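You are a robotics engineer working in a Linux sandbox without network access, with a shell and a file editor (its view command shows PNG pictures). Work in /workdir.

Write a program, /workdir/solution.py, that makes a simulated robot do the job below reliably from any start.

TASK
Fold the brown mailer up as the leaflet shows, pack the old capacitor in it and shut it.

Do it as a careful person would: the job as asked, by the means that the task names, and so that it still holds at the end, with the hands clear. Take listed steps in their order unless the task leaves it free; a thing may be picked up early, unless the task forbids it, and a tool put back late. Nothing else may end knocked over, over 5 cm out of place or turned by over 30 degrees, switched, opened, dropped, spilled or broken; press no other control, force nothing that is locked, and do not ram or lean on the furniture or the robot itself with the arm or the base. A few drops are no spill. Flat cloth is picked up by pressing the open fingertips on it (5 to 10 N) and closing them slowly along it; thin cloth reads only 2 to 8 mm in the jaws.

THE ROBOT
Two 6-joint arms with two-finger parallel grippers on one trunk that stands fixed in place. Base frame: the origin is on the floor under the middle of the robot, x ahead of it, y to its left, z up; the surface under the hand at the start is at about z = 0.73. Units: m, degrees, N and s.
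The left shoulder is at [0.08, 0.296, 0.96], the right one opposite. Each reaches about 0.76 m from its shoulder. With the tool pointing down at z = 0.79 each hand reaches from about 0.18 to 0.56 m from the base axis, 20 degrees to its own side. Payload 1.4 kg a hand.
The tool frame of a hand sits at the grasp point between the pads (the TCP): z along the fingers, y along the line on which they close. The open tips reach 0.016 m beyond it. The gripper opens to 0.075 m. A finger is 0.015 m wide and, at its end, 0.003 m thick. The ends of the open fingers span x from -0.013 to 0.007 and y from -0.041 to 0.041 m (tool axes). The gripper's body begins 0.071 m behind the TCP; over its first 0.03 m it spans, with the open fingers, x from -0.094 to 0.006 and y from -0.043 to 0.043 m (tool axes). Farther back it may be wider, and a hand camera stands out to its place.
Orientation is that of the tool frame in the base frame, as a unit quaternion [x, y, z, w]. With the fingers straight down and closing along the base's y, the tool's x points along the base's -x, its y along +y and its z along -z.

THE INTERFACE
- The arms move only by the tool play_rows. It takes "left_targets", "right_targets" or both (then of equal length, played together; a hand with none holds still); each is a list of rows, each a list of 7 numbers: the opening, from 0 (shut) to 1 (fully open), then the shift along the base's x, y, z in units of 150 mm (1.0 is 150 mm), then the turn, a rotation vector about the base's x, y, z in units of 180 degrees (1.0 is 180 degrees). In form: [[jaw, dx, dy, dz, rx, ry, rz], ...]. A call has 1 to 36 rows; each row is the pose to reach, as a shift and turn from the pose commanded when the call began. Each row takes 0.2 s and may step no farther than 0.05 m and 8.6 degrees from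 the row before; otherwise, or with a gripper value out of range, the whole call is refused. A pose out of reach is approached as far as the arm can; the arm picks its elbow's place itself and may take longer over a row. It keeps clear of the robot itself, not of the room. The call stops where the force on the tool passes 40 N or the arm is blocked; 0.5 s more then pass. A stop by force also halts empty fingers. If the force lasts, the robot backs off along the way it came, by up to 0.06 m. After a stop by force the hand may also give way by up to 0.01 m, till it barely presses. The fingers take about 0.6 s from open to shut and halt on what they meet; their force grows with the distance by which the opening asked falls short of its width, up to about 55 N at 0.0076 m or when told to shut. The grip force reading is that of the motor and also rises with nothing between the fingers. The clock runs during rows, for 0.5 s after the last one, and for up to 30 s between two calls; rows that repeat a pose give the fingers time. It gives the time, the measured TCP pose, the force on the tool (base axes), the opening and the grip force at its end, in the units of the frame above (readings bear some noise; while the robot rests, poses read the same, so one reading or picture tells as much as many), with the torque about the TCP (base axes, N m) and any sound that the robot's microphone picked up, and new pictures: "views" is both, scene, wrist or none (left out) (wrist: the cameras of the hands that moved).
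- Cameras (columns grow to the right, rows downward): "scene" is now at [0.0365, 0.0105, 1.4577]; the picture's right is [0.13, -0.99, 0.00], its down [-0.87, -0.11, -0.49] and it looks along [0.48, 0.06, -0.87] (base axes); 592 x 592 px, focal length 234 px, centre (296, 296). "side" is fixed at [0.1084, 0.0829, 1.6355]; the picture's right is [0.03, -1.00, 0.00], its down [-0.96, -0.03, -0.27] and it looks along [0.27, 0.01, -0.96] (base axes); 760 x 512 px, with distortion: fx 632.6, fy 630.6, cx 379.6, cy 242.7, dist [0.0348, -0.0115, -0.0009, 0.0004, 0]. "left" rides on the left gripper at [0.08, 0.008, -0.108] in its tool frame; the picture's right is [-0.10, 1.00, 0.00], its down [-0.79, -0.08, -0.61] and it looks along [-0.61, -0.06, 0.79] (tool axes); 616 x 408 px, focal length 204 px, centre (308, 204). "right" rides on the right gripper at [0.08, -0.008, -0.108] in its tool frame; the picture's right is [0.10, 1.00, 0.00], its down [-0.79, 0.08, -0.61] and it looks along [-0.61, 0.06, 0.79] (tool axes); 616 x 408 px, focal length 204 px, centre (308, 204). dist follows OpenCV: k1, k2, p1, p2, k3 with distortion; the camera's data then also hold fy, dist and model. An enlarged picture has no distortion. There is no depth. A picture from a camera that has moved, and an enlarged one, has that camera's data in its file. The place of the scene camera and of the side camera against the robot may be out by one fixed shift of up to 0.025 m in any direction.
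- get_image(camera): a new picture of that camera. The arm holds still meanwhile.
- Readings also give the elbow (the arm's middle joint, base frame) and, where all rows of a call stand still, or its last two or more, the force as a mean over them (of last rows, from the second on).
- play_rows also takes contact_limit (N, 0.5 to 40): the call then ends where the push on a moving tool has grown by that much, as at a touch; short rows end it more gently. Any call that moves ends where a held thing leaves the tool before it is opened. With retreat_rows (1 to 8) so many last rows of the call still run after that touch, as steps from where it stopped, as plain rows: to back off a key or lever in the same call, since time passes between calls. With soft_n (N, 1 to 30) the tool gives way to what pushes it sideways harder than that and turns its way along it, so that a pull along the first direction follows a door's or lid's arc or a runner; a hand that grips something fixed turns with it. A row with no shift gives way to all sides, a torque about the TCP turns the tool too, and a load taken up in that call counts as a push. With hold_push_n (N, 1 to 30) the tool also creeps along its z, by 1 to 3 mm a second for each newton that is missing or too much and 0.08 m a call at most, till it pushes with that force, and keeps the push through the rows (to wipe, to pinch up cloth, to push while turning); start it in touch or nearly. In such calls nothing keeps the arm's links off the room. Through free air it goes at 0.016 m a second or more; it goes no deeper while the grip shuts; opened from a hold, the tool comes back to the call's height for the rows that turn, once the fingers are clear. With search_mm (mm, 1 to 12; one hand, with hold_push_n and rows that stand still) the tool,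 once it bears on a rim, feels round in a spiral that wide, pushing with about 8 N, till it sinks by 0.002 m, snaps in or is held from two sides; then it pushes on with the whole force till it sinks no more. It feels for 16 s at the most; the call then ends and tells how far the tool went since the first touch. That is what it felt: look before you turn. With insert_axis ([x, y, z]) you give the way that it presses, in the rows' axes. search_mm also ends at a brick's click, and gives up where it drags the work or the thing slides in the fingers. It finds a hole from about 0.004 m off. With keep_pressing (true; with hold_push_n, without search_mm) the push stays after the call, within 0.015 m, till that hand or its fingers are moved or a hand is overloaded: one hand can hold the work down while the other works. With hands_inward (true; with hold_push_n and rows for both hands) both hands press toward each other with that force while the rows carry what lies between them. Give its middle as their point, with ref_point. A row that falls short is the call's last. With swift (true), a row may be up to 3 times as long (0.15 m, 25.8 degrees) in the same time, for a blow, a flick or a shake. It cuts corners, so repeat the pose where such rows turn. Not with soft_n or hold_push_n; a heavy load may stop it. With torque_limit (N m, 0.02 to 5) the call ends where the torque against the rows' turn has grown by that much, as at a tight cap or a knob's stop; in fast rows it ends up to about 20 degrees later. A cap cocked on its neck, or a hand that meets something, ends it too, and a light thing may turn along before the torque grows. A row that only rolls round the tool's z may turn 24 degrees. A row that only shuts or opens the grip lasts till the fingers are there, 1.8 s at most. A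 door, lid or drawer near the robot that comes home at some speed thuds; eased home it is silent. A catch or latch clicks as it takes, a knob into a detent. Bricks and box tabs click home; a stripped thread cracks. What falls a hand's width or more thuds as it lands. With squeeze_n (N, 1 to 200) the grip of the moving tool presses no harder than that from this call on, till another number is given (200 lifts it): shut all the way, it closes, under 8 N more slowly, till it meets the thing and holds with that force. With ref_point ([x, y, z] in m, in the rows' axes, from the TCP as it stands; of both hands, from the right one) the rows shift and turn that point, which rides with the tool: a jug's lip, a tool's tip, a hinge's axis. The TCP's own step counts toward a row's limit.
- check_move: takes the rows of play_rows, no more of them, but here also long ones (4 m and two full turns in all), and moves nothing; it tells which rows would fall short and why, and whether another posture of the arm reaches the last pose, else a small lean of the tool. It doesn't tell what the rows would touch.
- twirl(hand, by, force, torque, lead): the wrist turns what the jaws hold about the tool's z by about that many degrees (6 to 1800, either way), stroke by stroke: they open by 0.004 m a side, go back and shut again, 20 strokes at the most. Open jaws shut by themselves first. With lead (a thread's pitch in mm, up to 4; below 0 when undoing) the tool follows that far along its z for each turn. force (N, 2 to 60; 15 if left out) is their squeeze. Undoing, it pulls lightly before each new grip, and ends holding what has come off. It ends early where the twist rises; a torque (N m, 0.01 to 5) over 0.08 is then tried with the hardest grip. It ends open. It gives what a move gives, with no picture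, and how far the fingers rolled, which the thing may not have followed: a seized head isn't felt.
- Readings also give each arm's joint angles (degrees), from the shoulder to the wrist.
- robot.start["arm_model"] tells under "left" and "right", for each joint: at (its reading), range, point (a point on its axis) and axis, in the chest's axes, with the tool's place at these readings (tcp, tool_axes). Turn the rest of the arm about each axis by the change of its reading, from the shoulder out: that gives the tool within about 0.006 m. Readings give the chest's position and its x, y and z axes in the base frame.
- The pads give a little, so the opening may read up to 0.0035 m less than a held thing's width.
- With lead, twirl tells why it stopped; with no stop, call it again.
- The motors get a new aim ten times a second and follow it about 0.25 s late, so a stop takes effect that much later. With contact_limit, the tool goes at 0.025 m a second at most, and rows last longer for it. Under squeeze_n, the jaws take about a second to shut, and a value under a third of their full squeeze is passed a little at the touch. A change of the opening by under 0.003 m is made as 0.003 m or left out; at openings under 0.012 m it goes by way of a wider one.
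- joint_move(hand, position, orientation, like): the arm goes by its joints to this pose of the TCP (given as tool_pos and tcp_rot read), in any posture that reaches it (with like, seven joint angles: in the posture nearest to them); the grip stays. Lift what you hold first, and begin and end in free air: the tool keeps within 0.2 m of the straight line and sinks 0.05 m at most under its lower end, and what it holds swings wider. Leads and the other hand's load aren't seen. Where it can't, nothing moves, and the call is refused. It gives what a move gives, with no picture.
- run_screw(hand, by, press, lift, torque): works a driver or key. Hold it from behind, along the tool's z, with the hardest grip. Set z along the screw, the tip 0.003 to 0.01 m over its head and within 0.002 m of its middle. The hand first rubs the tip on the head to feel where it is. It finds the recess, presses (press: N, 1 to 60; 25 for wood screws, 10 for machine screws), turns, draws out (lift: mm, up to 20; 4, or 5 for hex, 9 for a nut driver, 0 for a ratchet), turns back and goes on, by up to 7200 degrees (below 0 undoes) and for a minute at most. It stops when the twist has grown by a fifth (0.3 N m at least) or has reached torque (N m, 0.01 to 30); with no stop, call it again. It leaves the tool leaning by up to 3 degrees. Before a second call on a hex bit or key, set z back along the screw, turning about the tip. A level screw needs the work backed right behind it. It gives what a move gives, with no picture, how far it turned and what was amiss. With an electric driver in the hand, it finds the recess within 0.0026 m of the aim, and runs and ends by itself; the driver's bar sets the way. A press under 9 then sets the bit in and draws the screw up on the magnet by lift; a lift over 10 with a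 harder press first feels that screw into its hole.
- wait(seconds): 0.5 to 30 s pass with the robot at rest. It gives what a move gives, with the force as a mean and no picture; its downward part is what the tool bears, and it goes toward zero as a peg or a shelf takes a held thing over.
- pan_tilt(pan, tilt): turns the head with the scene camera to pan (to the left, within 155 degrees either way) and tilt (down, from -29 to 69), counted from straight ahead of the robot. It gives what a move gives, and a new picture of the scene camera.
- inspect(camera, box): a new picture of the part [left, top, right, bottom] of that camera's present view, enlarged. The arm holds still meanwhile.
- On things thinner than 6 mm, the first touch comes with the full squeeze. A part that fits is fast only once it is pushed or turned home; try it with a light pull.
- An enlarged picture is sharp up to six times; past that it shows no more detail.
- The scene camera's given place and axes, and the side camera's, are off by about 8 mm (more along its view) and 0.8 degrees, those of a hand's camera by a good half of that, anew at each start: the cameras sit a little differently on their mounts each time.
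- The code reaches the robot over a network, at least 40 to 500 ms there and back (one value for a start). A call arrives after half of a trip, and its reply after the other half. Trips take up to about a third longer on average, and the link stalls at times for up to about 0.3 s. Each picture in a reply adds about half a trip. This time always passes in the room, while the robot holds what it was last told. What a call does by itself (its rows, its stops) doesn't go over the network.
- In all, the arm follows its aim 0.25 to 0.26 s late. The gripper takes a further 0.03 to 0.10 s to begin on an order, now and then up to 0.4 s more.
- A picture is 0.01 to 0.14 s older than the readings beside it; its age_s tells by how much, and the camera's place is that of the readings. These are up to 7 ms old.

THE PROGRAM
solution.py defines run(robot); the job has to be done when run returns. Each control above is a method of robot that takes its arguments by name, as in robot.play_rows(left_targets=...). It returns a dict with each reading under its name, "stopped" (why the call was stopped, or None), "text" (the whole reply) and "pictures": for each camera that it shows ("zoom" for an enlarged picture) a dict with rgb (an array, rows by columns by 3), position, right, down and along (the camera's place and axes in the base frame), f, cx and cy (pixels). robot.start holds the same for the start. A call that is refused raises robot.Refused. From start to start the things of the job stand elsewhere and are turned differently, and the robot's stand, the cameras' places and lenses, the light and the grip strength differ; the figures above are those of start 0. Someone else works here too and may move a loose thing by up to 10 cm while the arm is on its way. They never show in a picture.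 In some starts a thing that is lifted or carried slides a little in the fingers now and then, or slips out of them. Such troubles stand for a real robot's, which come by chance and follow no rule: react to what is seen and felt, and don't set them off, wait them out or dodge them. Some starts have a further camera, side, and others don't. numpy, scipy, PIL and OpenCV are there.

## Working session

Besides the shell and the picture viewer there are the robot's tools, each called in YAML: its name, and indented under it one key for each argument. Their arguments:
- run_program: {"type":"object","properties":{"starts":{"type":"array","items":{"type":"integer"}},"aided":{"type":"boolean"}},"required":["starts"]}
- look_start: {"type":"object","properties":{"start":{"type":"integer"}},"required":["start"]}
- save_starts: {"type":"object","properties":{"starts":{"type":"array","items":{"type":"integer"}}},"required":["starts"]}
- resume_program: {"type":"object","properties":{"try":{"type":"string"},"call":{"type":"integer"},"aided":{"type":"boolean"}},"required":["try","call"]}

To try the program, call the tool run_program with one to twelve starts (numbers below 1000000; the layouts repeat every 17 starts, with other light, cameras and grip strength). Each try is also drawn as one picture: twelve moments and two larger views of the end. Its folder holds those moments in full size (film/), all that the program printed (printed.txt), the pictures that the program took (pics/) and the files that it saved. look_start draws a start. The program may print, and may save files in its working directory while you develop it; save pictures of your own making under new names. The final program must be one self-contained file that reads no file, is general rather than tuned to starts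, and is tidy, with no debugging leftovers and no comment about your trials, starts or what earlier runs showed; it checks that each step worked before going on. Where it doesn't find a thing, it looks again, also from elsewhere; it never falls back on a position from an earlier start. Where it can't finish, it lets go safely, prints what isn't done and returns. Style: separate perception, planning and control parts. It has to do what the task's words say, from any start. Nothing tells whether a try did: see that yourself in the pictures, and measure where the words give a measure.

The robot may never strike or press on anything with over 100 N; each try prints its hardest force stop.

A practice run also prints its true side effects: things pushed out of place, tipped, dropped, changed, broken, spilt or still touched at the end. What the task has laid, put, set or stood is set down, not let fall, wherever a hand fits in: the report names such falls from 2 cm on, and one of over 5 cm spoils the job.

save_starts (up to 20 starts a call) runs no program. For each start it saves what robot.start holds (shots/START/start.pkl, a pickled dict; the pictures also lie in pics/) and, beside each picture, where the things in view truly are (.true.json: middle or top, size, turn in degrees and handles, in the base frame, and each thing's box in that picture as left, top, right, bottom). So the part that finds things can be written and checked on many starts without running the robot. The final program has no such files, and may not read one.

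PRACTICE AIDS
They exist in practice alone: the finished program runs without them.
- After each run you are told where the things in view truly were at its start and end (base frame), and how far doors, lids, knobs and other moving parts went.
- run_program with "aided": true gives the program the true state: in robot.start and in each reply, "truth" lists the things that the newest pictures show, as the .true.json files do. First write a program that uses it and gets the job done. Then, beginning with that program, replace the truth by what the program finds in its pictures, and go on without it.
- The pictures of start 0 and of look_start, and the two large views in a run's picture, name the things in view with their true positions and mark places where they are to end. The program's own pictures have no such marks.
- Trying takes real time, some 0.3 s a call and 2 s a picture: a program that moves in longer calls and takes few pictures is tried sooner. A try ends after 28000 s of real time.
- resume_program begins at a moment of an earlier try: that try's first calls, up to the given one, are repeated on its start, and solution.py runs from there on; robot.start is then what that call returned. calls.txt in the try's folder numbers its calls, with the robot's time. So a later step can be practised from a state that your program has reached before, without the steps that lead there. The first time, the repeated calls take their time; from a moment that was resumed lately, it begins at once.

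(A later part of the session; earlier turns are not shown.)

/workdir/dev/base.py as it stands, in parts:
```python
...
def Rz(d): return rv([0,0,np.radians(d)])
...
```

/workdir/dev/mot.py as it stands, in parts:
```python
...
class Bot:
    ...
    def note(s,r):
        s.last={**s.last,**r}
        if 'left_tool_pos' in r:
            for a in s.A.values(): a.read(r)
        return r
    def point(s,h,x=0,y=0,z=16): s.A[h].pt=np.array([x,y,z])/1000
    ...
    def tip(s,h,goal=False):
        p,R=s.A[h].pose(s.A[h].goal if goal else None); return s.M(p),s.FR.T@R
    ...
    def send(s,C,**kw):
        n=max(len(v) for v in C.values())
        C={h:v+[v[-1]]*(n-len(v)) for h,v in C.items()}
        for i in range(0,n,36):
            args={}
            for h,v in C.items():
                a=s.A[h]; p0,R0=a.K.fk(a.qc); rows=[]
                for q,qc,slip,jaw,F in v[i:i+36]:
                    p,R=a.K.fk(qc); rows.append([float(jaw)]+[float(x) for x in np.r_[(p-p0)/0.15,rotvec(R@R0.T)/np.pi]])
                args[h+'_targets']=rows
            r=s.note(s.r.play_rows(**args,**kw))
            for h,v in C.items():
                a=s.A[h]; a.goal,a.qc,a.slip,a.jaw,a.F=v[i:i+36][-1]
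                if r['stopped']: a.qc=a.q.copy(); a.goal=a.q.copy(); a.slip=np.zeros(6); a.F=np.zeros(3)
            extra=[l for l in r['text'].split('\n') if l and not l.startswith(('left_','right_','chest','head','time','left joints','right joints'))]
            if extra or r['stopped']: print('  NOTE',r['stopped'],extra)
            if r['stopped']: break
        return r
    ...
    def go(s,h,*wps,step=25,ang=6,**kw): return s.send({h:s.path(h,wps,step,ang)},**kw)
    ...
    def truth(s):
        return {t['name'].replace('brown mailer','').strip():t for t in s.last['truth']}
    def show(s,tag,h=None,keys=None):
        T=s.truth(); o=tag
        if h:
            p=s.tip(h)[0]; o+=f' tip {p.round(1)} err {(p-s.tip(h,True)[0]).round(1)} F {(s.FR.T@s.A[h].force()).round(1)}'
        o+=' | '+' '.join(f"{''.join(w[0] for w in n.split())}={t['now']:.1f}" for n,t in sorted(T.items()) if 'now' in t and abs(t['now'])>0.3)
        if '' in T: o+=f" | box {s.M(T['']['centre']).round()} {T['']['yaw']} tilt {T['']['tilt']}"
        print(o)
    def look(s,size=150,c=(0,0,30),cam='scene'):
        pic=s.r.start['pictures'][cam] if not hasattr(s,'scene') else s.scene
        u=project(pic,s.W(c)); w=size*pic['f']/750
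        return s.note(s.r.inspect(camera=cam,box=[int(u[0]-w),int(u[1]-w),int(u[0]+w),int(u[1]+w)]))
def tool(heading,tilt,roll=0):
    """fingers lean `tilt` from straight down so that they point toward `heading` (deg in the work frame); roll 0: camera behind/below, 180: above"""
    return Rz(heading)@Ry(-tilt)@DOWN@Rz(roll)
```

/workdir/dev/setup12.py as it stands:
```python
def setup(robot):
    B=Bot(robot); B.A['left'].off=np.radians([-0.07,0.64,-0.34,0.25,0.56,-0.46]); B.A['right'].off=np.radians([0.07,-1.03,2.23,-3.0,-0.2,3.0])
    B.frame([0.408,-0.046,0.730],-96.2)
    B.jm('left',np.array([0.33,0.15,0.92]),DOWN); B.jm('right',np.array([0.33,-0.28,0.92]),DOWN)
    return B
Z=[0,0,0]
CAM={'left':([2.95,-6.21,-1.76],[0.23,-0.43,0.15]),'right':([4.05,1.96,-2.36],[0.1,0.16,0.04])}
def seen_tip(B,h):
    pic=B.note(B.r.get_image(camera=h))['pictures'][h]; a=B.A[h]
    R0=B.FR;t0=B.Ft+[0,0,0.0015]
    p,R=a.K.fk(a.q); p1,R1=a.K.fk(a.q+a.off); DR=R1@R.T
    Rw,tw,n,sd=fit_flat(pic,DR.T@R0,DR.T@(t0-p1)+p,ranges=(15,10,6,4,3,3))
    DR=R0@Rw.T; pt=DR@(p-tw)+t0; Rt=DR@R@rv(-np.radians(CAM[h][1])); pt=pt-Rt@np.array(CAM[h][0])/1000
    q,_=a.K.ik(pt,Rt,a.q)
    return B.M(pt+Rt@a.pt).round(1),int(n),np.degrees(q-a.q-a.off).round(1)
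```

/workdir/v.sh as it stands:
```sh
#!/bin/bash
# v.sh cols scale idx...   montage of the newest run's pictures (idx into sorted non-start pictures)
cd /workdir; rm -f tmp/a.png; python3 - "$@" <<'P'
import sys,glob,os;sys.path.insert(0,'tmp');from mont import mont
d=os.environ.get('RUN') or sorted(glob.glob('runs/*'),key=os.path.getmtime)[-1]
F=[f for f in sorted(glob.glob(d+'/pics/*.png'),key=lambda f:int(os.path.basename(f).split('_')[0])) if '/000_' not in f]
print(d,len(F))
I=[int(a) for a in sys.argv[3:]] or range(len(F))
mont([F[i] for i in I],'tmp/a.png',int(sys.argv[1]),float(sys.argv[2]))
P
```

```bash
cd /workdir && ls runs/014_start12 runs/014_start12/pics && cat runs/014_start12/printed.txt && ./v.sh 2 1.0; cat tmp/mont.py; cat shots/12/pics/000_scene.true.json | head -80
```

```text
runs/014_start12:
calls.txt
film
film.png
pics
printed.txt
solution.py

runs/014_start12/pics:
000_left.json
000_left.png
000_right.json
000_right.png
000_scene.json
000_scene.png
000_side.json
000_side.png
011_zoom.json
011_zoom.png
018_zoom.json
018_zoom.png
021_zoom.json
021_zoom.png
down tip [  61.6 -119.6   -1.1] err [ 1.6 -1.6 -1.1] F [ 0.6  0.8 -6.1] |  | box [0. 0. 1.] -96.0 tilt 0
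push tip [ 58.2 -98.9   0.2] err [-1.8  6.1  0.2] F [ 0.2  6.9 -3.1] |  | box [-0.  1.  1.] -96.0 tilt 0
lift tip [ 58.1 -98.4   0.5] err [-1.9  6.6 -1.5] F [-0.3  5.8  1.7] |  | box [-0.  1.  1.] -95.0 tilt 0
lift tip [ 57.9 -98.3   1.5] err [-2.1  6.7 -2.5] F [-0.3  5.5  2.2] | fw=0.5 | box [-0.  1.  1.] -95.0 tilt 0
lift tip [ 50.7 -71.2  12.8] err [-9.3 33.8  6.8] F [-0.3  0.3  3.1] |  | box [-0.  1.  1.] -95.0 tilt 0
lift tip [ 46.9 -67.4  15.9] err [-13.1  37.5   7.9] F [-0.1 -0.   2.8] |  | box [-0.  1.  1.] -95.0 tilt 0
lift tip [ 45.6 -66.7  17.7] err [-14.4  38.2   7.7] F [ 0.1 -0.3  3.3] |  | box [-0.  1.  1.] -95.0 tilt 0
lift tip [ 44.7 -65.8  19.9] err [-15.3  38.9   7.9] F [ 0.3 -0.6  3.5] |  | box [-0.  1.  1.] -95.0 tilt 0
lift tip [ 44.8 -65.7  21.6] err [-15.2  38.7   7.6] F [ 0.3 -0.7  3.6] |  | box [-0.  2.  1.] -95.0 tilt 0
lift tip [ 44.9 -65.2  24.2] err [-15.1  38.8   8.2] F [ 0.3 -0.5  3. ] |  | box [-0.  2.  1.] -95.0 tilt 0
lift tip [ 44.8 -64.8  26.8] err [-15.2  38.8   8.8] F [ 0.3 -0.3  2.5] |  | box [-0.  2.  1.] -95.0 tilt 0
lift tip [ 44.1 -64.3  29.1] err [-15.9  38.8   9.1] F [ 0.3 -0.2  2.5] |  | box [-0.  2.  1.] -95.0 tilt 0
lift tip [ 44.4 -64.3  30. ] err [-15.6  38.1   8. ] F [ 0.4 -0.2  2.4] |  | box [-0.  2.  1.] -95.0 tilt 0
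lift tip [ 45.3 -63.2  33.8] err [-14.7  38.1   8.8] F [ 0.2 -0.1  1.9] |  | box [-0.  2.  1.] -95.0 tilt 0
lift tip [ 45.4 -61.7  36.5] err [-14.6  38.3   8.5] F [ 0.2 -0.2  2.1] |  | box [-0.  2.  1.] -95.0 tilt 0
runs/014_start12 3
import sys,cv2,numpy as np
def mont(files,out,cols=3,scale=1.0,labels=None):
    ims=[]
    for i,f in enumerate(files):
        im=cv2.imread(f) if isinstance(f,str) else f
        im=cv2.resize(im,None,fx=scale,fy=scale,interpolation=cv2.INTER_AREA if scale<1 else cv2.INTER_CUBIC)
        lab=labels[i] if labels else (f.split('/')[-1] if isinstance(f,str) else str(i))
        cv2.putText(im,lab,(4,16),cv2.FONT_HERSHEY_SIMPLEX,0.5,(0,255,255),1)
        ims.append(im)
    h=max(i.shape[0] for i in ims);w=max(i.shape[1] for i in ims)
    rows=(len(ims)+cols-1)//cols
    M=np.zeros((h*rows,w*cols,3),np.uint8)
    for k,im in enumerate(ims):
        r,c=divmod(k,cols);M[r*h:r*h+im.shape[0],c*w:c*w+im.shape[1]]=im
    cv2.imwrite(out,M)
if __name__=='__main__':
    mont(sys.argv[4:],sys.argv[1],int(sys.argv[2]),float(sys.argv[3]))
{"time_s": 0.0, "things": [{"name": "brown mailer", "centre": [0.408, -0.046, 0.731], "size": [0.186, 0.108, 0.003], "yaw": -96.0, "tilt": 0, "foot_top_z": [0.73, 0.733], "box": [222, 300, 289, 347]}, {"name": "old capacitor", "centre": [0.505, -0.298, 0.746], "size": [0.101, 0.052, 0.032], "yaw": -76.0, "tilt": 0, "foot_top_z": [0.73, 0.762], "box": [304, 260, 334, 284]}, {"name": "brown mailer inside", "top": [0.412, -0.046, 0.733], "size": [0.142, 0.081], "yaw": -96.0}, {"name": "brown mailer left front ear", "centre": [0.343, 0.076, 0.731], "handles": [[0.349, 0.094, 0.731]], "moves": "turns", "axis": [0.99, -0.11, 0.0], "pivot": [0.338, 0.052, 0.731], "now": -0.0, "shut_open": [90.0, 0.0], "box": [209, 347, 228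, 364]}, {"name": "brown mailer left outer wall", "centre": [0.421, 0.073, 0.731], "moves": "turns", "axis": [0.99, -0.11, 0.0], "pivot": [0.418, 0.047, 0.731], "now": -0.0, "shut_open": [90.0, 0.0], "box": [204, 315, 225, 351]}, {"name": "brown mailer front wall", "centre": [0.329, -0.037, 0.731], "moves": "turns", "axis": [0.11, 0.99, 0.0], "pivot": [0.354, -0.04, 0.731], "now": 0.0, "shut_open": [90.0, 0.0], "box": [226, 332, 292, 363]}, {"name": "brown mailer left wall top", "centre": [0.424, 0.101, 0.731], "moves": "turns", "axis": [0.99, -0.11, 0.0], "pivot": [0.424, 0.098, 0.731], "now": 0.0, "shut_open": [90.0, 0.0], "box": [202, 318, 207, 350]}, {"name": "brown mailer left inner wall", "centre": [0.427, 0.129, 0.731], "handles": [[0.429, 0.147, 0.731]], "moves": "turns", "axis": [0.99, -0.11, 0.0], "pivot": [0.424, 0.105, 0.731], "now": 0.0, "shut_open": [90.0, 0.0], "box": [184, 318, 205, 353]}, {"name": "brown mailer left back ear", "centre": [0.498, 0.059, 0.731], "handles": [[0.496, 0.077, 0.731]], "moves": "turns", "axis": [0.99, -0.11, 0.0], "pivot": [0.498, 0.035, 0.731], "now": 0.0, "shut_open": [90.0, 0.0], "box": [205, 304, 212, 316]}, {"name": "brown mailer right inner wall", "centre": [0.389, -0.221, 0.731], "handles": [[0.387, -0.238, 0.731]], "moves": "turns", "axis": [-0.99, 0.11, 0.0], "pivot": [0.391, -0.196, 0.731], "now": 0.0, "shut_open": [90.0, 0.0], "box": [299, 294, 323, 326]}, {"name": "brown mailer right front ear", "centre": [0.318, -0.15, 0.731], "handles": [[0.32, -0.169, 0.731]], "moves": "turns", "axis": [-0.99, 0.11, 0.0], "pivot": [0.318, -0.126, 0.731], "now": -0.0, "shut_open": [90.0, 0.0], "box": [288, 329, 307, 347]}, {"name": "brown mailer right wall top", "centre": [0.392, -0.193, 0.731], "moves": "turns", "axis": [-0.99, 0.11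, 0.0], "pivot": [0.392, -0.189, 0.731], "now": 0.0, "shut_open": [90.0, 0.0], "box": [297, 297, 308, 326]}, {"name": "brown mailer back wall", "centre": [0.487, -0.054, 0.731], "moves": "turns", "axis": [-0.11, -0.99, 0.0], "pivot": [0.462, -0.052, 0.731], "now": -0.0, "shut_open": [90.0, 0.0], "box": [220, 287, 280, 312]}, {"name": "brown mailer right outer wall", "centre": [0.395, -0.164, 0.731], "moves": "turns", "axis": [-0.99, 0.11, 0.0], "pivot": [0.398, -0.138, 0.731], "now": -0.0, "shut_open": [90.0, 0.0], "box": [281, 296, 306, 331]}, {"name": "brown mailer right back ear", "centre": [0.473, -0.167, 0.731], "handles": [[0.467, -0.185, 0.731]], "moves": "turns", "axis": [-0.99, 0.11, 0.0], "pivot": [0.478, -0.144, 0.731], "now": 0.0, "shut_open": [90.0, 0.0], "box": [277, 286, 295, 299]}, {"name": "brown mailer left lid wing", "centre": [0.577, 0.037, 0.731], "handles": [[0.59, 0.051, 0.731]], "moves": "turns", "axis": [0.99, -0.11, 0.0], "pivot": [0.572, 0.019, 0.731], "now": 0.0, "shut_open": [90.0, 0.0], "box": [215, 274, 223, 298]}]}
```

View /workdir/shots/12/pics/000_scene.png

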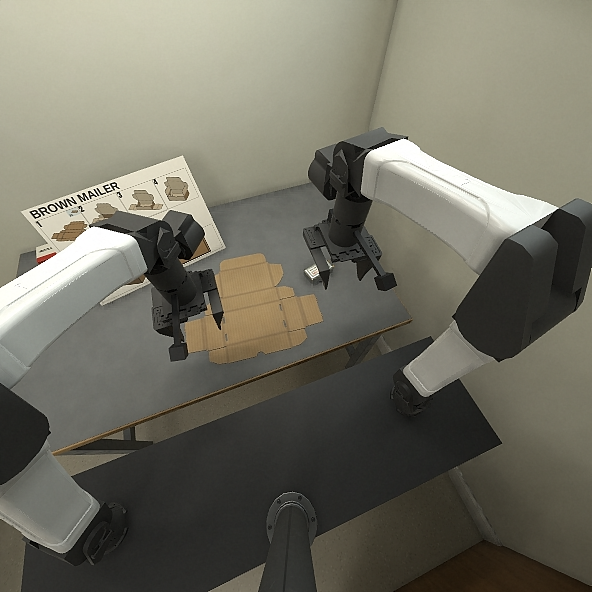

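View /workdir/tmp/a.png

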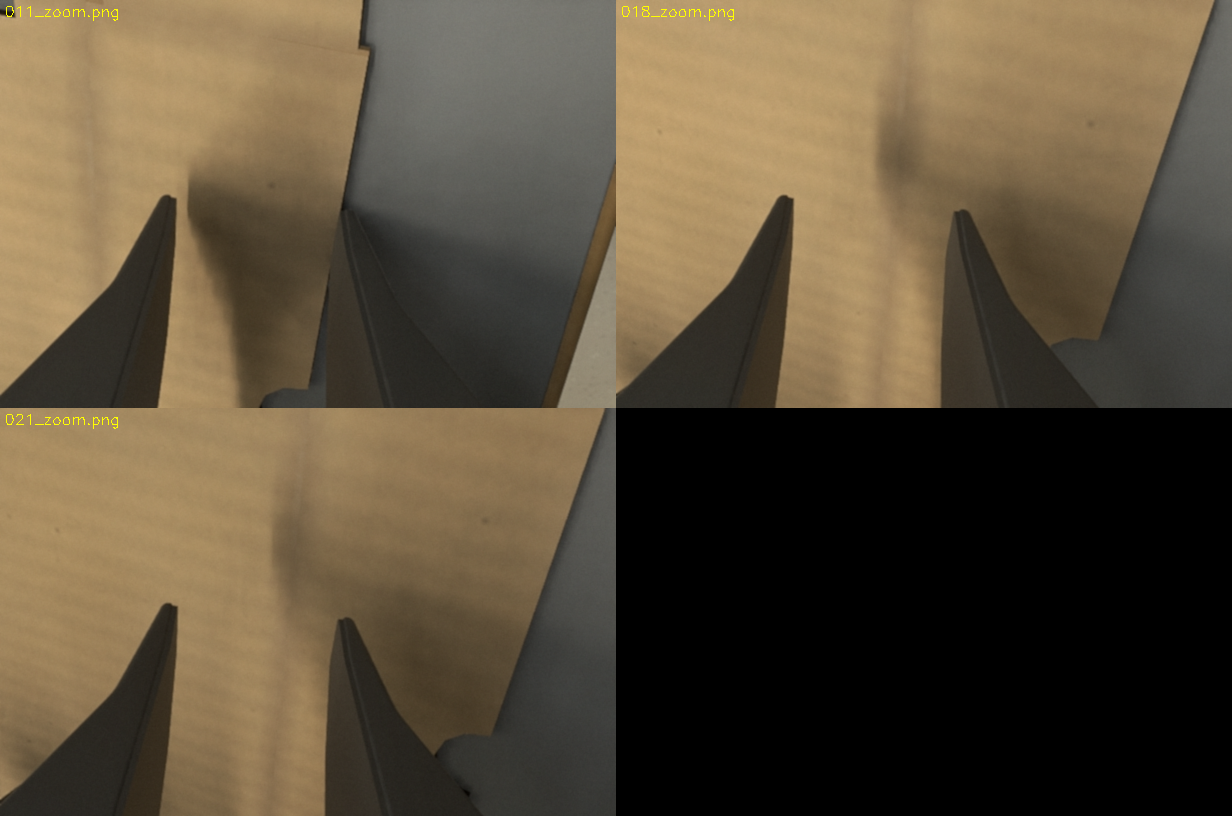

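```bash
cd /workdir && cat dev/e6.py; cat runs/012_start12/printed.txt | head -30; tail -20 runs/012_start12/solution.py
cat > dev/e7.py <<'E'
def run(robot):
    B=setup(robot); B.A['right'].off[0]-=np.radians(0.4)
    B.go('left',([-30,0,40],tool(0,45,0),0))
    B.go('left',([-30,0,4],),(None,None,None,[0,0,-18]),step=8)
    h='right'; Rr=tool(180,15,90)
    sg=np.sign(Rr[0,1]); B.point(h,0,sg*(37.5+1.5))
    B.go(h,([220,0,40],Rr,1,Z))
    B.go(h,([214,0,0],),(None,None,None,[0,0,-3]),step=8); B.show('down',h)
    B.go(h,([201,0,0],None,None,[-2,0,-1.5]),(None,None,None,[-5,0,-1.5]),step=3); B.show('push',h)
    for z in (2,4,6,8,10,14,18):
        B.go(h,([93+np.sqrt(108**2-z**2),0,z],None,None,[-5,0,-1]),step=1); B.show('lift',h)
    for x,z in ((195,25),(185,32),(175,38),(165,42),(155,45),(145,45)):
        B.go(h,([x,0,z],None,None,[-2,0,0]),step=3); B.show('in',h)
    B.look()
    B.go(h,([200,0,30],None,None,Z),step=10); B.show('rel',h)
    B.go(h,([260,0,30],),([260,0,90],)); B.show('rel',h)
    B.look()
    B.point(h,0,0)
    B.go(h,([240,0,40],tool(180,55,180),0),([225,0,6],),step=15)
    for x,z in ((150,20),(125,28),(110,35),(96,38),(85,36),(75,32),(67,26)):
        B.go(h,([x,0,z],),step=6); B.show('push',h)
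        if x in (96,67): B.look()
        B.go(h,([x+55,0,max(5,z-22)],),step=8); B.show('   rel',h)
    B.note(robot.wait(seconds=20)); B.show('wait')
    B.look()
E
./mk.sh dev/base.py dev/kin.py dev/flat.py dev/mot.py dev/setup12.py dev/e7.py && python3 tmp/dry.py
```

```text
def run(robot):
    B=setup(robot); out=[]
    h='right'; a=B.A[h]
    for R in (tool(120,30,0),tool(150,40,60)):
        B.go(h,([60,0,30],R,0,Z)); B.go(h,([60,0,3],),step=8)
        for F in ([0,0,-6],[0,0,-14],[4,0,-14],[-4,0,-14],[0,4,-14],[0,-4,-14],[0,0,-20],[0,0,-10]):
            B.go(h,(None,None,None,F)); r=B.note(robot.wait(seconds=1))
            tau=a.K.jac(a.q)[2].T@np.r_[r[h+'_mean force'],r[h+'_ft_torque']]
            out.append((a.q.copy(),a.qc.copy(),tau,a.tipjac(a.q),r[h+'_mean force']))
            print(F,(-B.FR.T@r[h+'_mean force']).round(1),np.degrees(a.qc-a.q).round(1),(-tau).round(2),B.tip(h)[0].round(1))
        B.go(h,(None,None,None,Z),([60,0,30],))
    pickle.dump(out,open('kp.pkl','wb'))
    r=robot.check_move(right_targets=[[0,-1,0,0,0,0,0]]); print(r['text'], [k for k in r])
    B.go(h,([260,0,150],tool(90,10,0)))
    r=robot.pan_tilt(pan=0,tilt=69)
[0, 0, -6] [-1.2  1.5 -9.4] [ 0.2  2.5  1.1  2.6 -0.1 -0.5] [ 0.07  2.97  1.21  0.22 -0.07 -0.01] [61.7 -1.7  2.8]
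[0, 0, -14] [ -1.9   1.8 -17.3] [ 0.1  4.5  2.4  6.5 -0.6 -0.3] [ 0.21  5.8   2.77  0.76 -0.2   0.01] [63.2 -3.4  1.5]
[4, 0, -14] [  1.2   1.  -17.2] [-0.6  5.   3.1  9.5  2.4 -1.1] [-0.64  6.39  3.92  1.4   0.22 -0.07] [66.3 -2.5  1.4]
[-4, 0, -14] [ -4.5   1.3 -16.3] [ 0.8  4.1  1.7  3.4 -3.6  0.6] [ 1.16  5.2   2.03  0.41 -0.67  0.13] [60.5 -3.1  2.1]
[0, 4, -14] [ -0.7   3.2 -16.2] [-0.4  4.   1.3  2.5  1.5 -0.6] [-0.49  5.22  2.25  0.48  0.18 -0.09] [64.1 -0.2  2.5]
[0, -4, -14] [ -1.5  -2.  -17.8] [ 0.6  5.1  3.1 10.6 -2.9  0.5] [ 0.93  6.72  4.34  1.6  -0.53  0.07] [64.4 -7.   0.1]
[0, 0, -20] [ -1.6   2.1 -22.6] [ 0.   6.   3.5  9.  -0.9  0. ] [ 0.06  7.83  3.99  1.21 -0.25  0.  ] [64.6 -4.6  0.5]
[0, 0, -10] [ -1.5   1.6 -14.2] [-0.   3.4  1.9  4.6 -0.6 -0.2] [ 0.08  4.82  2.3   0.64 -0.14  0.04] [62.2 -1.7  2.2]
[0, 0, -6] [-0.7  0.3 -8.6] [-0.1  2.5  0.5  2.4  2.1 -0.7] [ 0.12  2.86  1.39  0.52  0.59 -0.19] [62.7 -3.2  2.5]
[0, 0, -14] [ -1.2   2.2 -16.9] [ 0.   4.3  2.   6.   5.9 -1.9] [-0.07  5.48  2.29  0.9   1.29 -0.34] [63.2 -5.1  0.8]
[4, 0, -14] [  1.6   2.1 -17.5] [-0.6  4.5  2.5  7.8  8.9 -2.7] [-0.94  5.95  2.9   1.2   1.71 -0.44] [65.3 -4.7  0.2]
[-4, 0, -14] [ -4.9   2.4 -16.2] [ 1.1  3.9  1.1  5.4  3.6 -1.3] [ 1.08  4.9   1.48  0.56  0.86 -0.25] [62.1 -5.2  1.5]
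[0, 4, -14] [ -1.8   5.6 -15.7] [-0.2  3.5  0.6  2.6  8.7 -2.2] [-0.66  4.31  0.58  0.12  1.61 -0.38] [64.2 -2.5  1.3]
[0, -4, -14] [ -1.1  -1.9 -16.6] [ 1.   4.6  2.7 10.8  4.5 -1.8] [ 0.82  6.18  3.84  1.67  0.92 -0.36] [63.8 -9.5 -0.5]
[0, 0, -20] [ -1.    1.4 -21.1] [ 0.4  5.5  2.7  9.6  9.3 -2.9] [ 0.04  7.15  3.46  1.43  1.67 -0.48] [64.  -7.5 -0.4]
[0, 0, -10] [ -2.4   0.6 -13.3] [ 0.4  2.9  1.3  4.8  5.2 -1.6] [ 0.63  4.36  1.94  0.75  0.81 -0.27] [62.1 -4.5  1.5]
right hand would fall short: row 1 (row 1: the arm would meet the robot's body; short by 0.054 m and 0.0 degrees; no clear posture reaches the last pose from here; it does with the tool turned by [-21.0, 21.0, 5.0] degrees about the base axes) ['stopped', 'text', 'right hand would fall short', 'pictures']
    p,R=a.K.fk(a.q); p1,R1=a.K.fk(a.q+a.off); DR=R1@R.T
    Rw,tw,n,sd=fit_flat(pic,DR.T@R0,DR.T@(t0-p1)+p,ranges=(15,10,6,4,3,3))
    DR=R0@Rw.T; pt=DR@(p-tw)+t0; Rt=DR@R@rv(-np.radians(CAM[h][1])); pt=pt-Rt@np.array(CAM[h][0])/1000
    q,_=a.K.ik(pt,Rt,a.q)
    return B.M(pt+Rt@a.pt).round(1),int(n),np.degrees(q-a.q-a.off).round(1)
def run(robot):
    B=setup(robot); out=[]
    h='right'; a=B.A[h]
    for R in (tool(120,30,0),tool(150,40,60)):
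        B.go(h,([60,0,30],R,0,Z)); B.go(h,([60,0,3],),step=8)
        for F in ([0,0,-6],[0,0,-14],[4,0,-14],[-4,0,-14],[0,4,-14],[0,-4,-14],[0,0,-20],[0,0,-10]):
            B.go(h,(None,None,None,F)); r=B.note(robot.wait(seconds=1))
            tau=a.K.jac(a.q)[2].T@np.r_[r[h+'_mean force'],r[h+'_ft_torque']]
            out.append((a.q.copy(),a.qc.copy(),tau,a.tipjac(a.q),r[h+'_mean force']))
            print(F,(-B.FR.T@r[h+'_mean force']).round(1),np.degrees(a.qc-a.q).round(1),(-tau).round(2),B.tip(h)[0].round(1))
        B.go(h,(None,None,None,Z),([60,0,30],))
    pickle.dump(out,open('kp.pkl','wb'))
    r=robot.check_move(right_targets=[[0,-1,0,0,0,0,0]]); print(r['text'], [k for k in r])
    B.go(h,([260,0,150],tool(90,10,0)))
    r=robot.pan_tilt(pan=0,tilt=69)
dry ok
```

run_program:
  starts: [12]
  aided: true

```text
start 12: the program ran to its end; ended at 108 s after 43 calls; force stops 3, the hardest at 40 N; side effects: none; picture: runs/015_start12/film.png
truly, at the start (base frame, m): brown mailer middle [0.408, -0.046, 0.731], turned -96.0 degrees; old capacitor middle [0.505, -0.298, 0.746], turned -76.0 degrees; brown mailer inside top [0.412, -0.046, 0.733], turned -96.0 degrees; brown mailer left front ear middle [0.343, 0.076, 0.731], turned to -0.0 degrees (shut 90.0, open 0.0); brown mailer left outer wall middle [0.421, 0.073, 0.731], turned to -0.0 degrees (shut 90.0, open 0.0); brown mailer front wall middle [0.329, -0.037, 0.731], turned to 0.0 degrees (shut 90.0, open 0.0); brown mailer left wall top middle [0.424, 0.101, 0.731], turned to 0.0 degrees (shut 90.0, open 0.0); brown mailer left inner wall middle [0.427, 0.129, 0.731], turned to 0.0 degrees (shut 90.0, open 0.0); brown mailer left back ear middle [0.498,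 0.059, 0.731], turned to 0.0 degrees (shut 90.0, open 0.0); brown mailer right inner wall middle [0.389, -0.221, 0.731], turned to 0.0 degrees (shut 90.0, open 0.0); brown mailer right front ear middle [0.318, -0.15, 0.731], turned to -0.0 degrees (shut 90.0, open 0.0); brown mailer right wall top middle [0.392, -0.193, 0.731], turned to 0.0 degrees (shut 90.0, open 0.0); brown mailer back wall middle [0.487, -0.054, 0.731], turned to -0.0 degrees (shut 90.0, open 0.0); brown mailer right outer wall middle [0.395, -0.164, 0.731], turned to -0.0 degrees (shut 90.0, open 0.0); brown mailer right back ear middle [0.473, -0.167, 0.731], turned to 0.0 degrees (shut 90.0, open 0.0); brown mailer left lid wing middle [0.577, 0.037, 0.731], turned to 0.0 degrees (shut 90.0, open 0.0)
truly, at the end (base frame, m): brown mailer middle [0.413, -0.035, 0.732], turned -98.0 degrees; old capacitor middle [0.505, -0.298, 0.746], turned -76.0 degrees; brown mailer inside top [0.417, -0.036, 0.733], turned -98.0 degrees; brown mailer right outer wall middle [0.397, -0.153, 0.732], turned to 0.0 degrees (shut 90.0, open 0.0); brown mailer right wall top middle [0.393, -0.182, 0.732], turned to -0.0 degrees (shut 90.0, open 0.0); brown mailer right inner wall middle [0.39, -0.21, 0.732], turned to 0.0 degrees (shut 90.0, open 0.0); brown mailer front wall middle [0.334, -0.025, 0.732], turned to 0.0 degrees (shut 90.0, open 0.0); brown mailer left outer wall middle [0.428, 0.083, 0.732], turned to 0.0 degrees (shut 90.0, open 0.0); brown mailer back wall middle [0.492, -0.046, 0.732], turned to -0.0 degrees (shut 90.0, open 0.0); brown mailer right front ear middle [0.32, -0.138, 0.732], turned to 0.0 degrees (shut 90.0, open 0.0); brown mailer right back ear middle [0.475, -0.158, 0.732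], turned to 0.0 degrees (shut 90.0, open 0.0); brown mailer left front ear middle [0.35, 0.087, 0.732], turned to 0.0 degrees (shut 90.0, open 0.0); brown mailer left back ear middle [0.505, 0.067, 0.732], turned to 0.0 degrees (shut 90.0, open 0.0); brown mailer left wall top middle [0.432, 0.111, 0.732], turned to 0.0 degrees (shut 90.0, open 0.0); brown mailer left inner wall middle [0.436, 0.139, 0.732], turned to 0.0 degrees (shut 90.0, open 0.0); brown mailer lid middle [0.569, -0.056, 0.732], turned to 0.0 degrees (shut 90.0, open 0.0)
truly, parts that move: brown mailer left front ear turns from 90 (shut) to 0 (open) degrees: -0 at the start, -0 to -0 on the way, 0 at the end; brown mailer left outer wall turns from 90 (shut) to 0 (open) degrees: -0 at the start, -0 to -0 on the way, 0 at the end; brown mailer front wall turns from 90 (shut) to 0 (open) degrees: 0 at the start, 0 to 0 on the way, 0 at the end; brown mailer left wall top turns from 90 (shut) to 0 (open) degrees: 0 at the start, 0 to 0 on the way, 0 at the end; brown mailer left inner wall turns from 90 (shut) to 0 (open) degrees: 0 at the start, 0 to 0 on the way, 0 at the end; brown mailer left back ear turns from 90 (shut) to 0 (open) degrees: 0 at the start, 0 to 0 on the way, 0 at the end; brown mailer right inner wall turns from 90 (shut) to 0 (open) degrees: 0 at the start, 0 to 4.2 on the way, 0 at the end; brown mailer right front ear turns from 90 (shut) to 0 (open) degrees: -0 at the start, -0 to -0 on the way, 0 at the end
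so far: 2, the hardest at 40 N', 'stopped in row 10 (right hand): the force on the tool passed its limit at 40 N (the readings are from after the stop); the commanded pose is now the measured one']
push tip [176.7  24.5  33.6] err [0. 0. 0.] F [-0.  0. -0.] | riw=0.6 rwt=0.4 | box [0. 0. 1.] -96.0 tilt 0
  NOTE None ['stops so far: 2, the hardest at 40 N']
   rel tip [181.   20.   43.2] err [ 1.  20.  37.2] F [-2.8  1.1 -6.8] | riw=0.6 rwt=0.4 | box [0. 0. 1.] -96.0 tilt 0
  NOTE stopped in row 11 (right hand): the force on the tool passed its limit at 40 N (the readings are from after the stop); the commanded pose is now the measured one ['stops so far: 3, the hardest at 40 N', 'stopped in row 11 (right hand): the force on the tool passed its limit at 40 N (the readings are from after the stop); the commanded pose is now the measured one']
push tip [145.6  16.4  29.5] err [0. 0. 0.] F [-0.  0. -0.] | riw=0.6 rwt=0.4 | box [0. 0. 1.] -96.0 tilt 0
  NOTE None ['stops so far: 3, the hardest at 40 N']
   rel tip [154.2   8.   39.2] err [-10.8   8.   26.2] F [ 4.8 -0.8 -3.3] | riw=0.6 rwt=0.4 | box [0. 0. 1.] -96.0 tilt 0
  NOTE None ['stops so far: 3, the hardest at 40 N']
push tip [98.7 -0.8 35.5] err [ 2.7 -0.8 -2.5] F [-3.8  2.1 -1.5] | riw=0.6 rwt=0.4 | box [0. 0. 1.] -96.0 tilt 0
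  NOTE None ['stops so far: 3, the hardest at 40 N']
   rel tip [138.2   1.6  39.4] err [-12.8   1.6  23.4] F [ 4.8  0.8 -3.2] | riw=0.6 rwt=0.4 | box [0. 0. 1.] -96.0 tilt 0
  NOTE None ['stops so far: 3, the hardest at 40 N']
push tip [88.1 -0.2 34.9] err [ 3.1 -0.2 -1.1] F [-4.3  2.3 -1.9] | riw=0.6 rwt=0.4 | box [0. 0. 1.] -96.0 tilt 0
  NOTE None ['stops so far: 3, the hardest at 40 N']
   rel tip [125.6   1.4  40.9] err [-14.4   1.4  26.9] F [ 5.3  0.3 -3.9] | riw=0.6 rwt=0.4 | box [0. 0. 1.] -96.0 tilt 0
  NOTE None ['stops so far: 3, the hardest at 40 N']
push tip [76.6  1.  31.9] err [ 1.6  1.  -0.1] F [-3.   2.  -0.7] |  | box [-3.  1.  2.] -97.0 tilt 0
  NOTE None ['stops so far: 3, the hardest at 40 N']
   rel tip [111.4   1.1  43. ] err [-18.6   1.1  33. ] F [ 7.   0.6 -4.5] |  | box [-3.  1.  2.] -97.0 tilt 0
  NOTE None ['stops so far: 3, the hardest at 40 N']
push tip [68.9  6.2 32.3] err [1.9 6.2 6.3] F [-2.6  0.7 -0.6] |  | box [-11.   4.   2.] -98.0 tilt 0
  NOTE None ['stops so far: 3, the hardest at 40 N']
   rel tip [98.2  1.4 47.1] err [-23.8   1.4  42.1] F [ 9.   0.5 -6.3] |  | box [-11.   4.   2.] -98.0 tilt 0
wait |  | box [-11.   4.   2.] -98.0 tilt 0
```

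```bash
cd /workdir && head -24 runs/015_start12/printed.txt | cut -c1-220; ./v.sh 3 0.7
```

```text
down tip [213.4  -2.4  -2.5] err [-0.6 -2.3 -2.5] F [-0.3 -0.4 -4.3] |  | box [0. 0. 1.] -96.0 tilt 0
push tip [198.3   1.9  -2.2] err [-2.7  1.9 -2.2] F [-4.5 -0.1 -1.3] |  | box [0. 0. 1.] -96.0 tilt 0
lift tip [197.9   2.4  -0.1] err [-3.1  2.4 -2.1] F [-4.2  0.1  2.6] | row=1.0 | box [0. 0. 1.] -96.0 tilt 0
lift tip [198.    2.1   1.8] err [-2.9  2.1 -2.2] F [-4.2  0.1  2.8] | row=1.7 rwt=0.4 | box [0. 0. 1.] -96.0 tilt 0
lift tip [197.9   2.    4.1] err [-2.9  2.  -1.9] F [-4.1 -0.1  3. ] | riw=0.9 row=2.3 rwt=1.2 | box [0. 0. 1.] -96.0 tilt 0
lift tip [197.7   2.    6. ] err [-3.  2. -2.] F [-4.1 -0.1  3.1] | riw=1.4 row=2.7 rwt=1.7 | box [0. 0. 1.] -96.0 tilt 0
lift tip [197.7   2.    7.5] err [-2.8  2.  -2.5] F [-4.1 -0.1  3.4] | riw=1.6 row=3.3 rwt=2.0 | box [0. 0. 1.] -96.0 tilt 0
lift tip [197.2   2.2  11.5] err [-2.9  2.2 -2.5] F [-4.1 -0.1  3.3] | riw=2.8 row=4.2 rwt=3.2 | box [0. 0. 1.] -96.0 tilt 0
lift tip [196.5   2.2  15.6] err [-3.   2.2 -2.4] F [-4.1 -0.1  3.2] | riw=4.2 row=5.2 rwt=4.6 | box [0. 0. 1.] -96.0 tilt 0
in tip [188.    1.7  24.1] err [-7.   1.7 -0.9] F [-0.7  0.2  3.5] | riw=0.6 rwt=0.4 | box [0. 0. 1.] -96.0 tilt 0
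in tip [178.4   2.   31.9] err [-6.6  2.  -0.1] F [-0.5  0.2  2.8] | riw=0.6 rwt=0.4 | box [0. 0. 1.] -96.0 tilt 0
in tip [165.8   2.2  38.8] err [-9.2  2.2  0.8] F [-0.1  0.2  2.8] | riw=0.6 rwt=0.4 | box [0. 0. 1.] -96.0 tilt 0
in tip [156.7   1.4  41.9] err [-8.3  1.4 -0.1] F [0.  0.1 3.4] | riw=0.6 rwt=0.4 | box [0. 0. 1.] -96.0 tilt 0
in tip [146.3  -1.2  44.3] err [-8.7 -1.2 -0.7] F [0.2 0.  2.2] | riw=0.6 rwt=0.4 | box [0. 0. 1.] -96.0 tilt 0
in tip [136.   -0.2  46.7] err [-9.  -0.2  1.7] F [-0.2 -0.1 -0.6] | riw=0.6 rwt=0.4 | box [0. 0. 1.] -96.0 tilt 0
rel tip [199.4  -0.4  28.9] err [-0.6 -0.4 -1.1] F [ 0.2  0.1 -0.2] | riw=0.6 rwt=0.4 | box [0. 0. 1.] -96.0 tilt 0
rel tip [260.6  -1.4  89.8] err [ 0.6 -1.4 -0.2] F [0.1 0.4 3. ] | riw=0.6 rwt=0.4 | box [0. 0. 1.] -96.0 tilt 0
  NOTE stopped in row 13 (right hand): the force on the tool passed its limit at 40 N (the readings are from after the stop); the commanded pose is now the measured one ['stops so far: 1, the hardest at 40 N', 'stopped i
push tip [184.   26.   32.5] err [0. 0. 0.] F [-0. -0. -0.] | riw=0.6 rwt=0.4 | box [0. 0. 1.] -96.0 tilt 0
  NOTE None ['stops so far: 1, the hardest at 40 N']
   rel tip [192.1  20.1  46. ] err [-12.9  20.1  41. ] F [ 7.4 -2.8 -6.1] | riw=0.6 rwt=0.4 | box [0. 0. 1.] -96.0 tilt 0
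  NOTE stopped in row 10 (right hand): the force on the tool passed its limit at 40 N (the readings are from after the stop); the commanded pose is now the measured one ['stops so far: 2, the hardest at 40 N', 'stopped i
push tip [176.7  24.5  33.6] err [0. 0. 0.] F [-0.  0. -0.] | riw=0.6 rwt=0.4 | box [0. 0. 1.] -96.0 tilt 0
  NOTE None ['stops so far: 2, the hardest at 40 N']
runs/015_start12 5
```

```bash
cd /workdir
sed -i "s/extra=\[l for l in r\['text'\].split('\\\\n') if l and not l.startswith(('left_'/extra=[l for l in r['text'].split('\\\\n') if l and not l.startswith(('stops so','left_'/" dev/mot.py && grep -n "extra=" dev/mot.py
sed -i "s/            if r\['stopped'\]: break/            if r['stopped']: raise RuntimeError('stopped')/" dev/mot.py
cat > dev/e7.py <<'E'
def run(robot):
    B=setup(robot); B.A['right'].off[0]-=np.radians(0.4)
    B.go('left',([-30,0,40],tool(0,40,0),0))
    B.go('left',([-30,0,4],),(None,None,None,[0,0,-18]),step=8)
    h='right'; Rr=tool(180,15,90)
    sg=np.sign(Rr[0,1]); B.point(h,0,sg*(37.5+1.5))
    B.go(h,([220,0,40],Rr,1,Z))
    B.go(h,([214,0,0],),(None,None,None,[0,0,-3]),step=8); B.show('down',h)
    B.go(h,([201,0,0],None,None,[-2,0,-1.5]),(None,None,None,[-5,0,-1.5]),step=3); B.show('push',h)
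    for z in (6,12,18,24,30,36,42):
        B.go(h,([93+np.sqrt(108**2-z**2),0,z],None,None,[-5,0,-1]),step=1.5); B.show('lift',h)
    B.look()
    for x,z in ((175,42),(155,42),(135,42)):
        B.go(h,([x,0,z],None,None,[-5,0,0]),step=3); B.show('in',h)
    B.look()
    B.go(h,([200,0,30],None,None,Z),step=10); B.show('rel',h)
    B.go(h,([260,0,30],),([260,0,90],)); B.show('rel',h)
    B.look()
E
./mk.sh dev/base.py dev/kin.py dev/flat.py dev/mot.py dev/setup12.py dev/e7.py && python3 tmp/dry.py
```

```text
66:            extra=[l for l in r['text'].split('\n') if l and not l.startswith(('stops so','left_','right_','chest','head','time','left joints','right joints'))]
dry ok
```

run_program:
  starts: [12]
  aided: true

```text
start 12: the program ran to its end; ended at 43 s after 22 calls; force stops 0; side effects: return box is still touched; picture: runs/016_start12/film.png
truly, at the start (base frame, m): brown mailer middle [0.408, -0.046, 0.731], turned -96.0 degrees; old capacitor middle [0.505, -0.298, 0.746], turned -76.0 degrees; brown mailer inside top [0.412, -0.046, 0.733], turned -96.0 degrees; brown mailer left front ear middle [0.343, 0.076, 0.731], turned to -0.0 degrees (shut 90.0, open 0.0); brown mailer left outer wall middle [0.421, 0.073, 0.731], turned to -0.0 degrees (shut 90.0, open 0.0); brown mailer front wall middle [0.329, -0.037, 0.731], turned to 0.0 degrees (shut 90.0, open 0.0); brown mailer left wall top middle [0.424, 0.101, 0.731], turned to 0.0 degrees (shut 90.0, open 0.0); brown mailer left inner wall middle [0.427, 0.129, 0.731], turned to 0.0 degrees (shut 90.0, open 0.0); brown mailer left back ear middle [0.498, 0.059, 0.731], turned to 0.0 degrees (shut 90.0, open 0.0); brown mailer right inner wall middle [0.389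, -0.221, 0.731], turned to 0.0 degrees (shut 90.0, open 0.0); brown mailer right front ear middle [0.318, -0.15, 0.731], turned to -0.0 degrees (shut 90.0, open 0.0); brown mailer right wall top middle [0.392, -0.193, 0.731], turned to 0.0 degrees (shut 90.0, open 0.0); brown mailer back wall middle [0.487, -0.054, 0.731], turned to -0.0 degrees (shut 90.0, open 0.0); brown mailer right outer wall middle [0.395, -0.164, 0.731], turned to -0.0 degrees (shut 90.0, open 0.0); brown mailer right back ear middle [0.473, -0.167, 0.731], turned to 0.0 degrees (shut 90.0, open 0.0); brown mailer left lid wing middle [0.577, 0.037, 0.731], turned to 0.0 degrees (shut 90.0, open 0.0)
truly, at the end (base frame, m): brown mailer middle [0.408, -0.046, 0.731], turned -96.0 degrees; old capacitor middle [0.505, -0.298, 0.746], turned -76.0 degrees; brown mailer inside top [0.412, -0.046, 0.733], turned -96.0 degrees; brown mailer left outer wall middle [0.421, 0.073, 0.731], turned to 0.0 degrees (shut 90.0, open 0.0); brown mailer front wall middle [0.329, -0.037, 0.731], turned to 0.0 degrees (shut 90.0, open 0.0); brown mailer back wall middle [0.487, -0.054, 0.731], turned to 0.0 degrees (shut 90.0, open 0.0); brown mailer left front ear middle [0.343, 0.076, 0.731], turned to 0.0 degrees (shut 90.0, open 0.0); brown mailer left wall top middle [0.424, 0.101, 0.731], turned to -0.0 degrees (shut 90.0, open 0.0); brown mailer left back ear middle [0.498, 0.058, 0.731], turned to 0.0 degrees (shut 90.0, open 0.0); brown mailer right inner wall middle [0.389, -0.221, 0.733], turned to 1.0 degrees (shut 90.0, open 0.0); brown mailer left inner wall middle [0.427, 0.129, 0.731], turned to -0.0 degrees (shut 90.0, open 0.0); brown mailer right wall top middle [0.392, -0.193, 0.732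], turned to 0.9 degrees (shut 90.0, open 0.0); brown mailer right outer wall middle [0.395, -0.164, 0.732], turned to 0.3 degrees (shut 90.0, open 0.0); brown mailer lid middle [0.565, -0.063, 0.731], turned to -0.0 degrees (shut 90.0, open 0.0); brown mailer left lid wing middle [0.577, 0.037, 0.731], turned to 0.0 degrees (shut 90.0, open 0.0); brown mailer right front ear middle [0.318, -0.15, 0.732], turned to 0.0 degrees (shut 90.0, open 0.0)
truly, parts that move: brown mailer left front ear turns from 90 (shut) to 0 (open) degrees: -0 at the start, -0 to -0 on the way, 0 at the end; brown mailer left outer wall turns from 90 (shut) to 0 (open) degrees: -0 at the start, -0 to -0 on the way, 0 at the end; brown mailer front wall turns from 90 (shut) to 0 (open) degrees: 0 at the start, 0 to 0 on the way, 0 at the end; brown mailer left wall top turns from 90 (shut) to 0 (open) degrees: 0 at the start, 0 to 0 on the way, -0 at the end; brown mailer left inner wall turns from 90 (shut) to 0 (open) degrees: 0 at the start, 0 to 0 on the way, -0 at the end; brown mailer left back ear turns from 90 (shut) to 0 (open) degrees: 0 at the start, 0 to 0 on the way, 0 at the end; brown mailer right inner wall turns from 90 (shut) to 0 (open) degrees: 0 at the start, 0 to 2.6 on the way, 1 at the end; brown mailer right front ear turns from 90 (shut) to 0 (open) degrees: -0 at the start, -0 to -0 on the way, 0 at the end
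down tip [214.1  -1.5  -2.5] err [ 0.1 -1.5 -2.5] F [-0.5 -0.3 -4.6] |  | box [0. 0. 1.] -96.0 tilt 0
push tip [198.4   0.6  -1.2] err [-2.6  0.6 -1.2] F [-4.6 -0.  -1.6] |  | box [0. 0. 1.] -96.0 tilt 0
lift tip [198.3   0.9   4.5] err [-2.6  0.9 -1.5] F [-4.3  0.2  2.3] | riw=0.8 row=2.0 rwt=1.1 | box [0. 0. 1.] -96.0 tilt 0
lift tip [197.4   0.8   9.6] err [-2.9  0.8 -2.4] F [-4.1  0.1  3. ] | riw=2.6 row=3.2 rwt=2.9 | box [0. 0. 1.] -96.0 tilt 0
lift tip [177.9  -0.3  17.8] err [-21.6  -0.3  -0.2] F [-0.3  0.4  3.4] | riw=1.0 rwt=0.9 | box [0. 0. 1.] -96.0 tilt 0
lift tip [176.3   2.3  23.6] err [-22.    2.3  -0.4] F [-0.4  0.2  3.3] | riw=1.0 rwt=0.9 | box [0. 0. 1.] -96.0 tilt 0
lift tip [174.3   2.4  29.7] err [-22.4   2.4  -0.3] F [-0.2  0.1  3.5] | riw=1.0 rwt=0.9 | box [0. 0. 1.] -96.0 tilt 0
lift tip [173.5   1.6  35.9] err [-21.3   1.6  -0.1] F [-0.3  0.2  3.1] | riw=1.0 rwt=0.9 | box [0. 0. 1.] -96.0 tilt 0
lift tip [169.8   2.5  42.3] err [-22.7   2.5   0.3] F [-0.2  0.2  3. ] | riw=1.0 rwt=0.9 | box [0. 0. 1.] -96.0 tilt 0
in tip [150.4   5.1  46.1] err [-24.6   5.1   4.1] F [-0.6  0.  -1.1] | riw=1.0 rwt=0.9 | box [0. 0. 1.] -96.0 tilt 0
in tip [127.4   7.7  46.5] err [-27.6   7.8   4.5] F [-0.1 -0.2 -0.8] | riw=1.0 rwt=0.9 | box [0. 0. 1.] -96.0 tilt 0
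in tip [107.    5.5  47.6] err [-28.    5.5   5.6] F [-0.1 -0.1 -1. ] | riw=1.0 rwt=0.9 | box [0. 0. 1.] -96.0 tilt 0
rel tip [197.3  -0.9  28.6] err [-2.7 -0.9 -1.4] F [0.7 0.2 1.8] | riw=1.0 rwt=0.9 | box [0. 0. 1.] -96.0 tilt 0
rel tip [259.2  -1.6  89.2] err [-0.8 -1.6 -0.8] F [0.4 0.3 3.7] | riw=1.0 rwt=0.9 | box [0. 0. 1.] -96.0 tilt 0
```

```bash
cd /workdir
cat > dev/e7.py <<'E'
def ang(B,*names):
    T=B.truth(); return [T[n]['now'] if n in T else np.nan for n in names]
def trial(B,h,edge,head,lean,roll,N,names,L,zs,jaw=1):
    d=Rz(head)@[1,0,0]; Rr=tool(head,lean,roll); sg=-np.sign(Rr[:,1]@d); B.point(h,0,sg*(37.5*jaw))
    e=np.array(edge,float); up=np.array([0,0,1.])
    B.go(h,(e-8*d+25*up,Rr,jaw,Z))
    B.go(h,(e-8*d,),(None,None,None,-6*up),step=8); o=[B.tip(h)[0]-e]
    B.go(h,(e-4*d,None,None,N*d-6*up),(e,None,None,N*d-3*up),step=1); o.append(B.tip(h)[0]-e)
    print(f'lean {lean} N {N}',*[f'({p@d:.1f},{p[2]:.1f})' for p in o],end=' ')
    last=0
    for z in zs:
        B.go(h,(e+z*up+d*(L-np.sqrt(L*L-z*z)),None,None,N*d),step=1.5); a=ang(B,*names); p=B.tip(h)[0]-e
        print(f'({p@d:.1f},{p[2]:.1f})',np.round(a,1),end=' ')
        if sum(a)<last-0.5 or p@d>18 and sum(a)<5: break
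        last=sum(a)
    else:
        print('HELD'); B.look()
    B.go(h,(e-15*d+30*up,None,None,Z)); B.show(' end')
def run(robot):
    B=setup(robot); B.A['right'].off[0]-=np.radians(0.4)
    B.go('left',([-30,0,40],tool(0,40,0),0))
    B.go('left',([-30,0,4],),(None,None,None,[0,0,-20]),step=8)
    h='right'; S=('right outer wall','right wall top','right inner wall')
    B.go(h,([220,0,40],tool(180,10,90),1,Z))
    trial(B,h,[201,0,0],180,5,90,5,S,108,(3,8,14,20,26))
    trial(B,h,[201,0,0],180,15,90,5,S,108,(3,8,14,20,26))
    B.go(h,([200,-60,70],),([60,-125,70],tool(90,5,-90)))
    trial(B,h,[50,-105.2,0],90,5,-90,6,('front wall',),51,(2,4,8,12,16))
    trial(B,h,[50,-105.2,0],90,15,-90,6,('front wall',),51,(2,4,8,12,16))
E
./mk.sh dev/base.py dev/kin.py dev/flat.py dev/mot.py dev/setup12.py dev/e7.py && python3 tmp/dry.py | tail -1
```

```text
lean 5 N 5 (-8.6,-14.0) (27.7,-5.2) (29.1,10.2) [-0.  0.  0.] lean 15 N 5 (-12.4,-13.9) (27.0,-2.9) (28.9,12.8) [-0.  0.  0.] lean 5 N 6 (-13.2,-13.3) (40.1,-0.5) (44.8,14.2) [0.] lean 15 N 6 (-18.2,-12.7) (35.2,3.5) (41.5,18.3) [0.] dry ok
```

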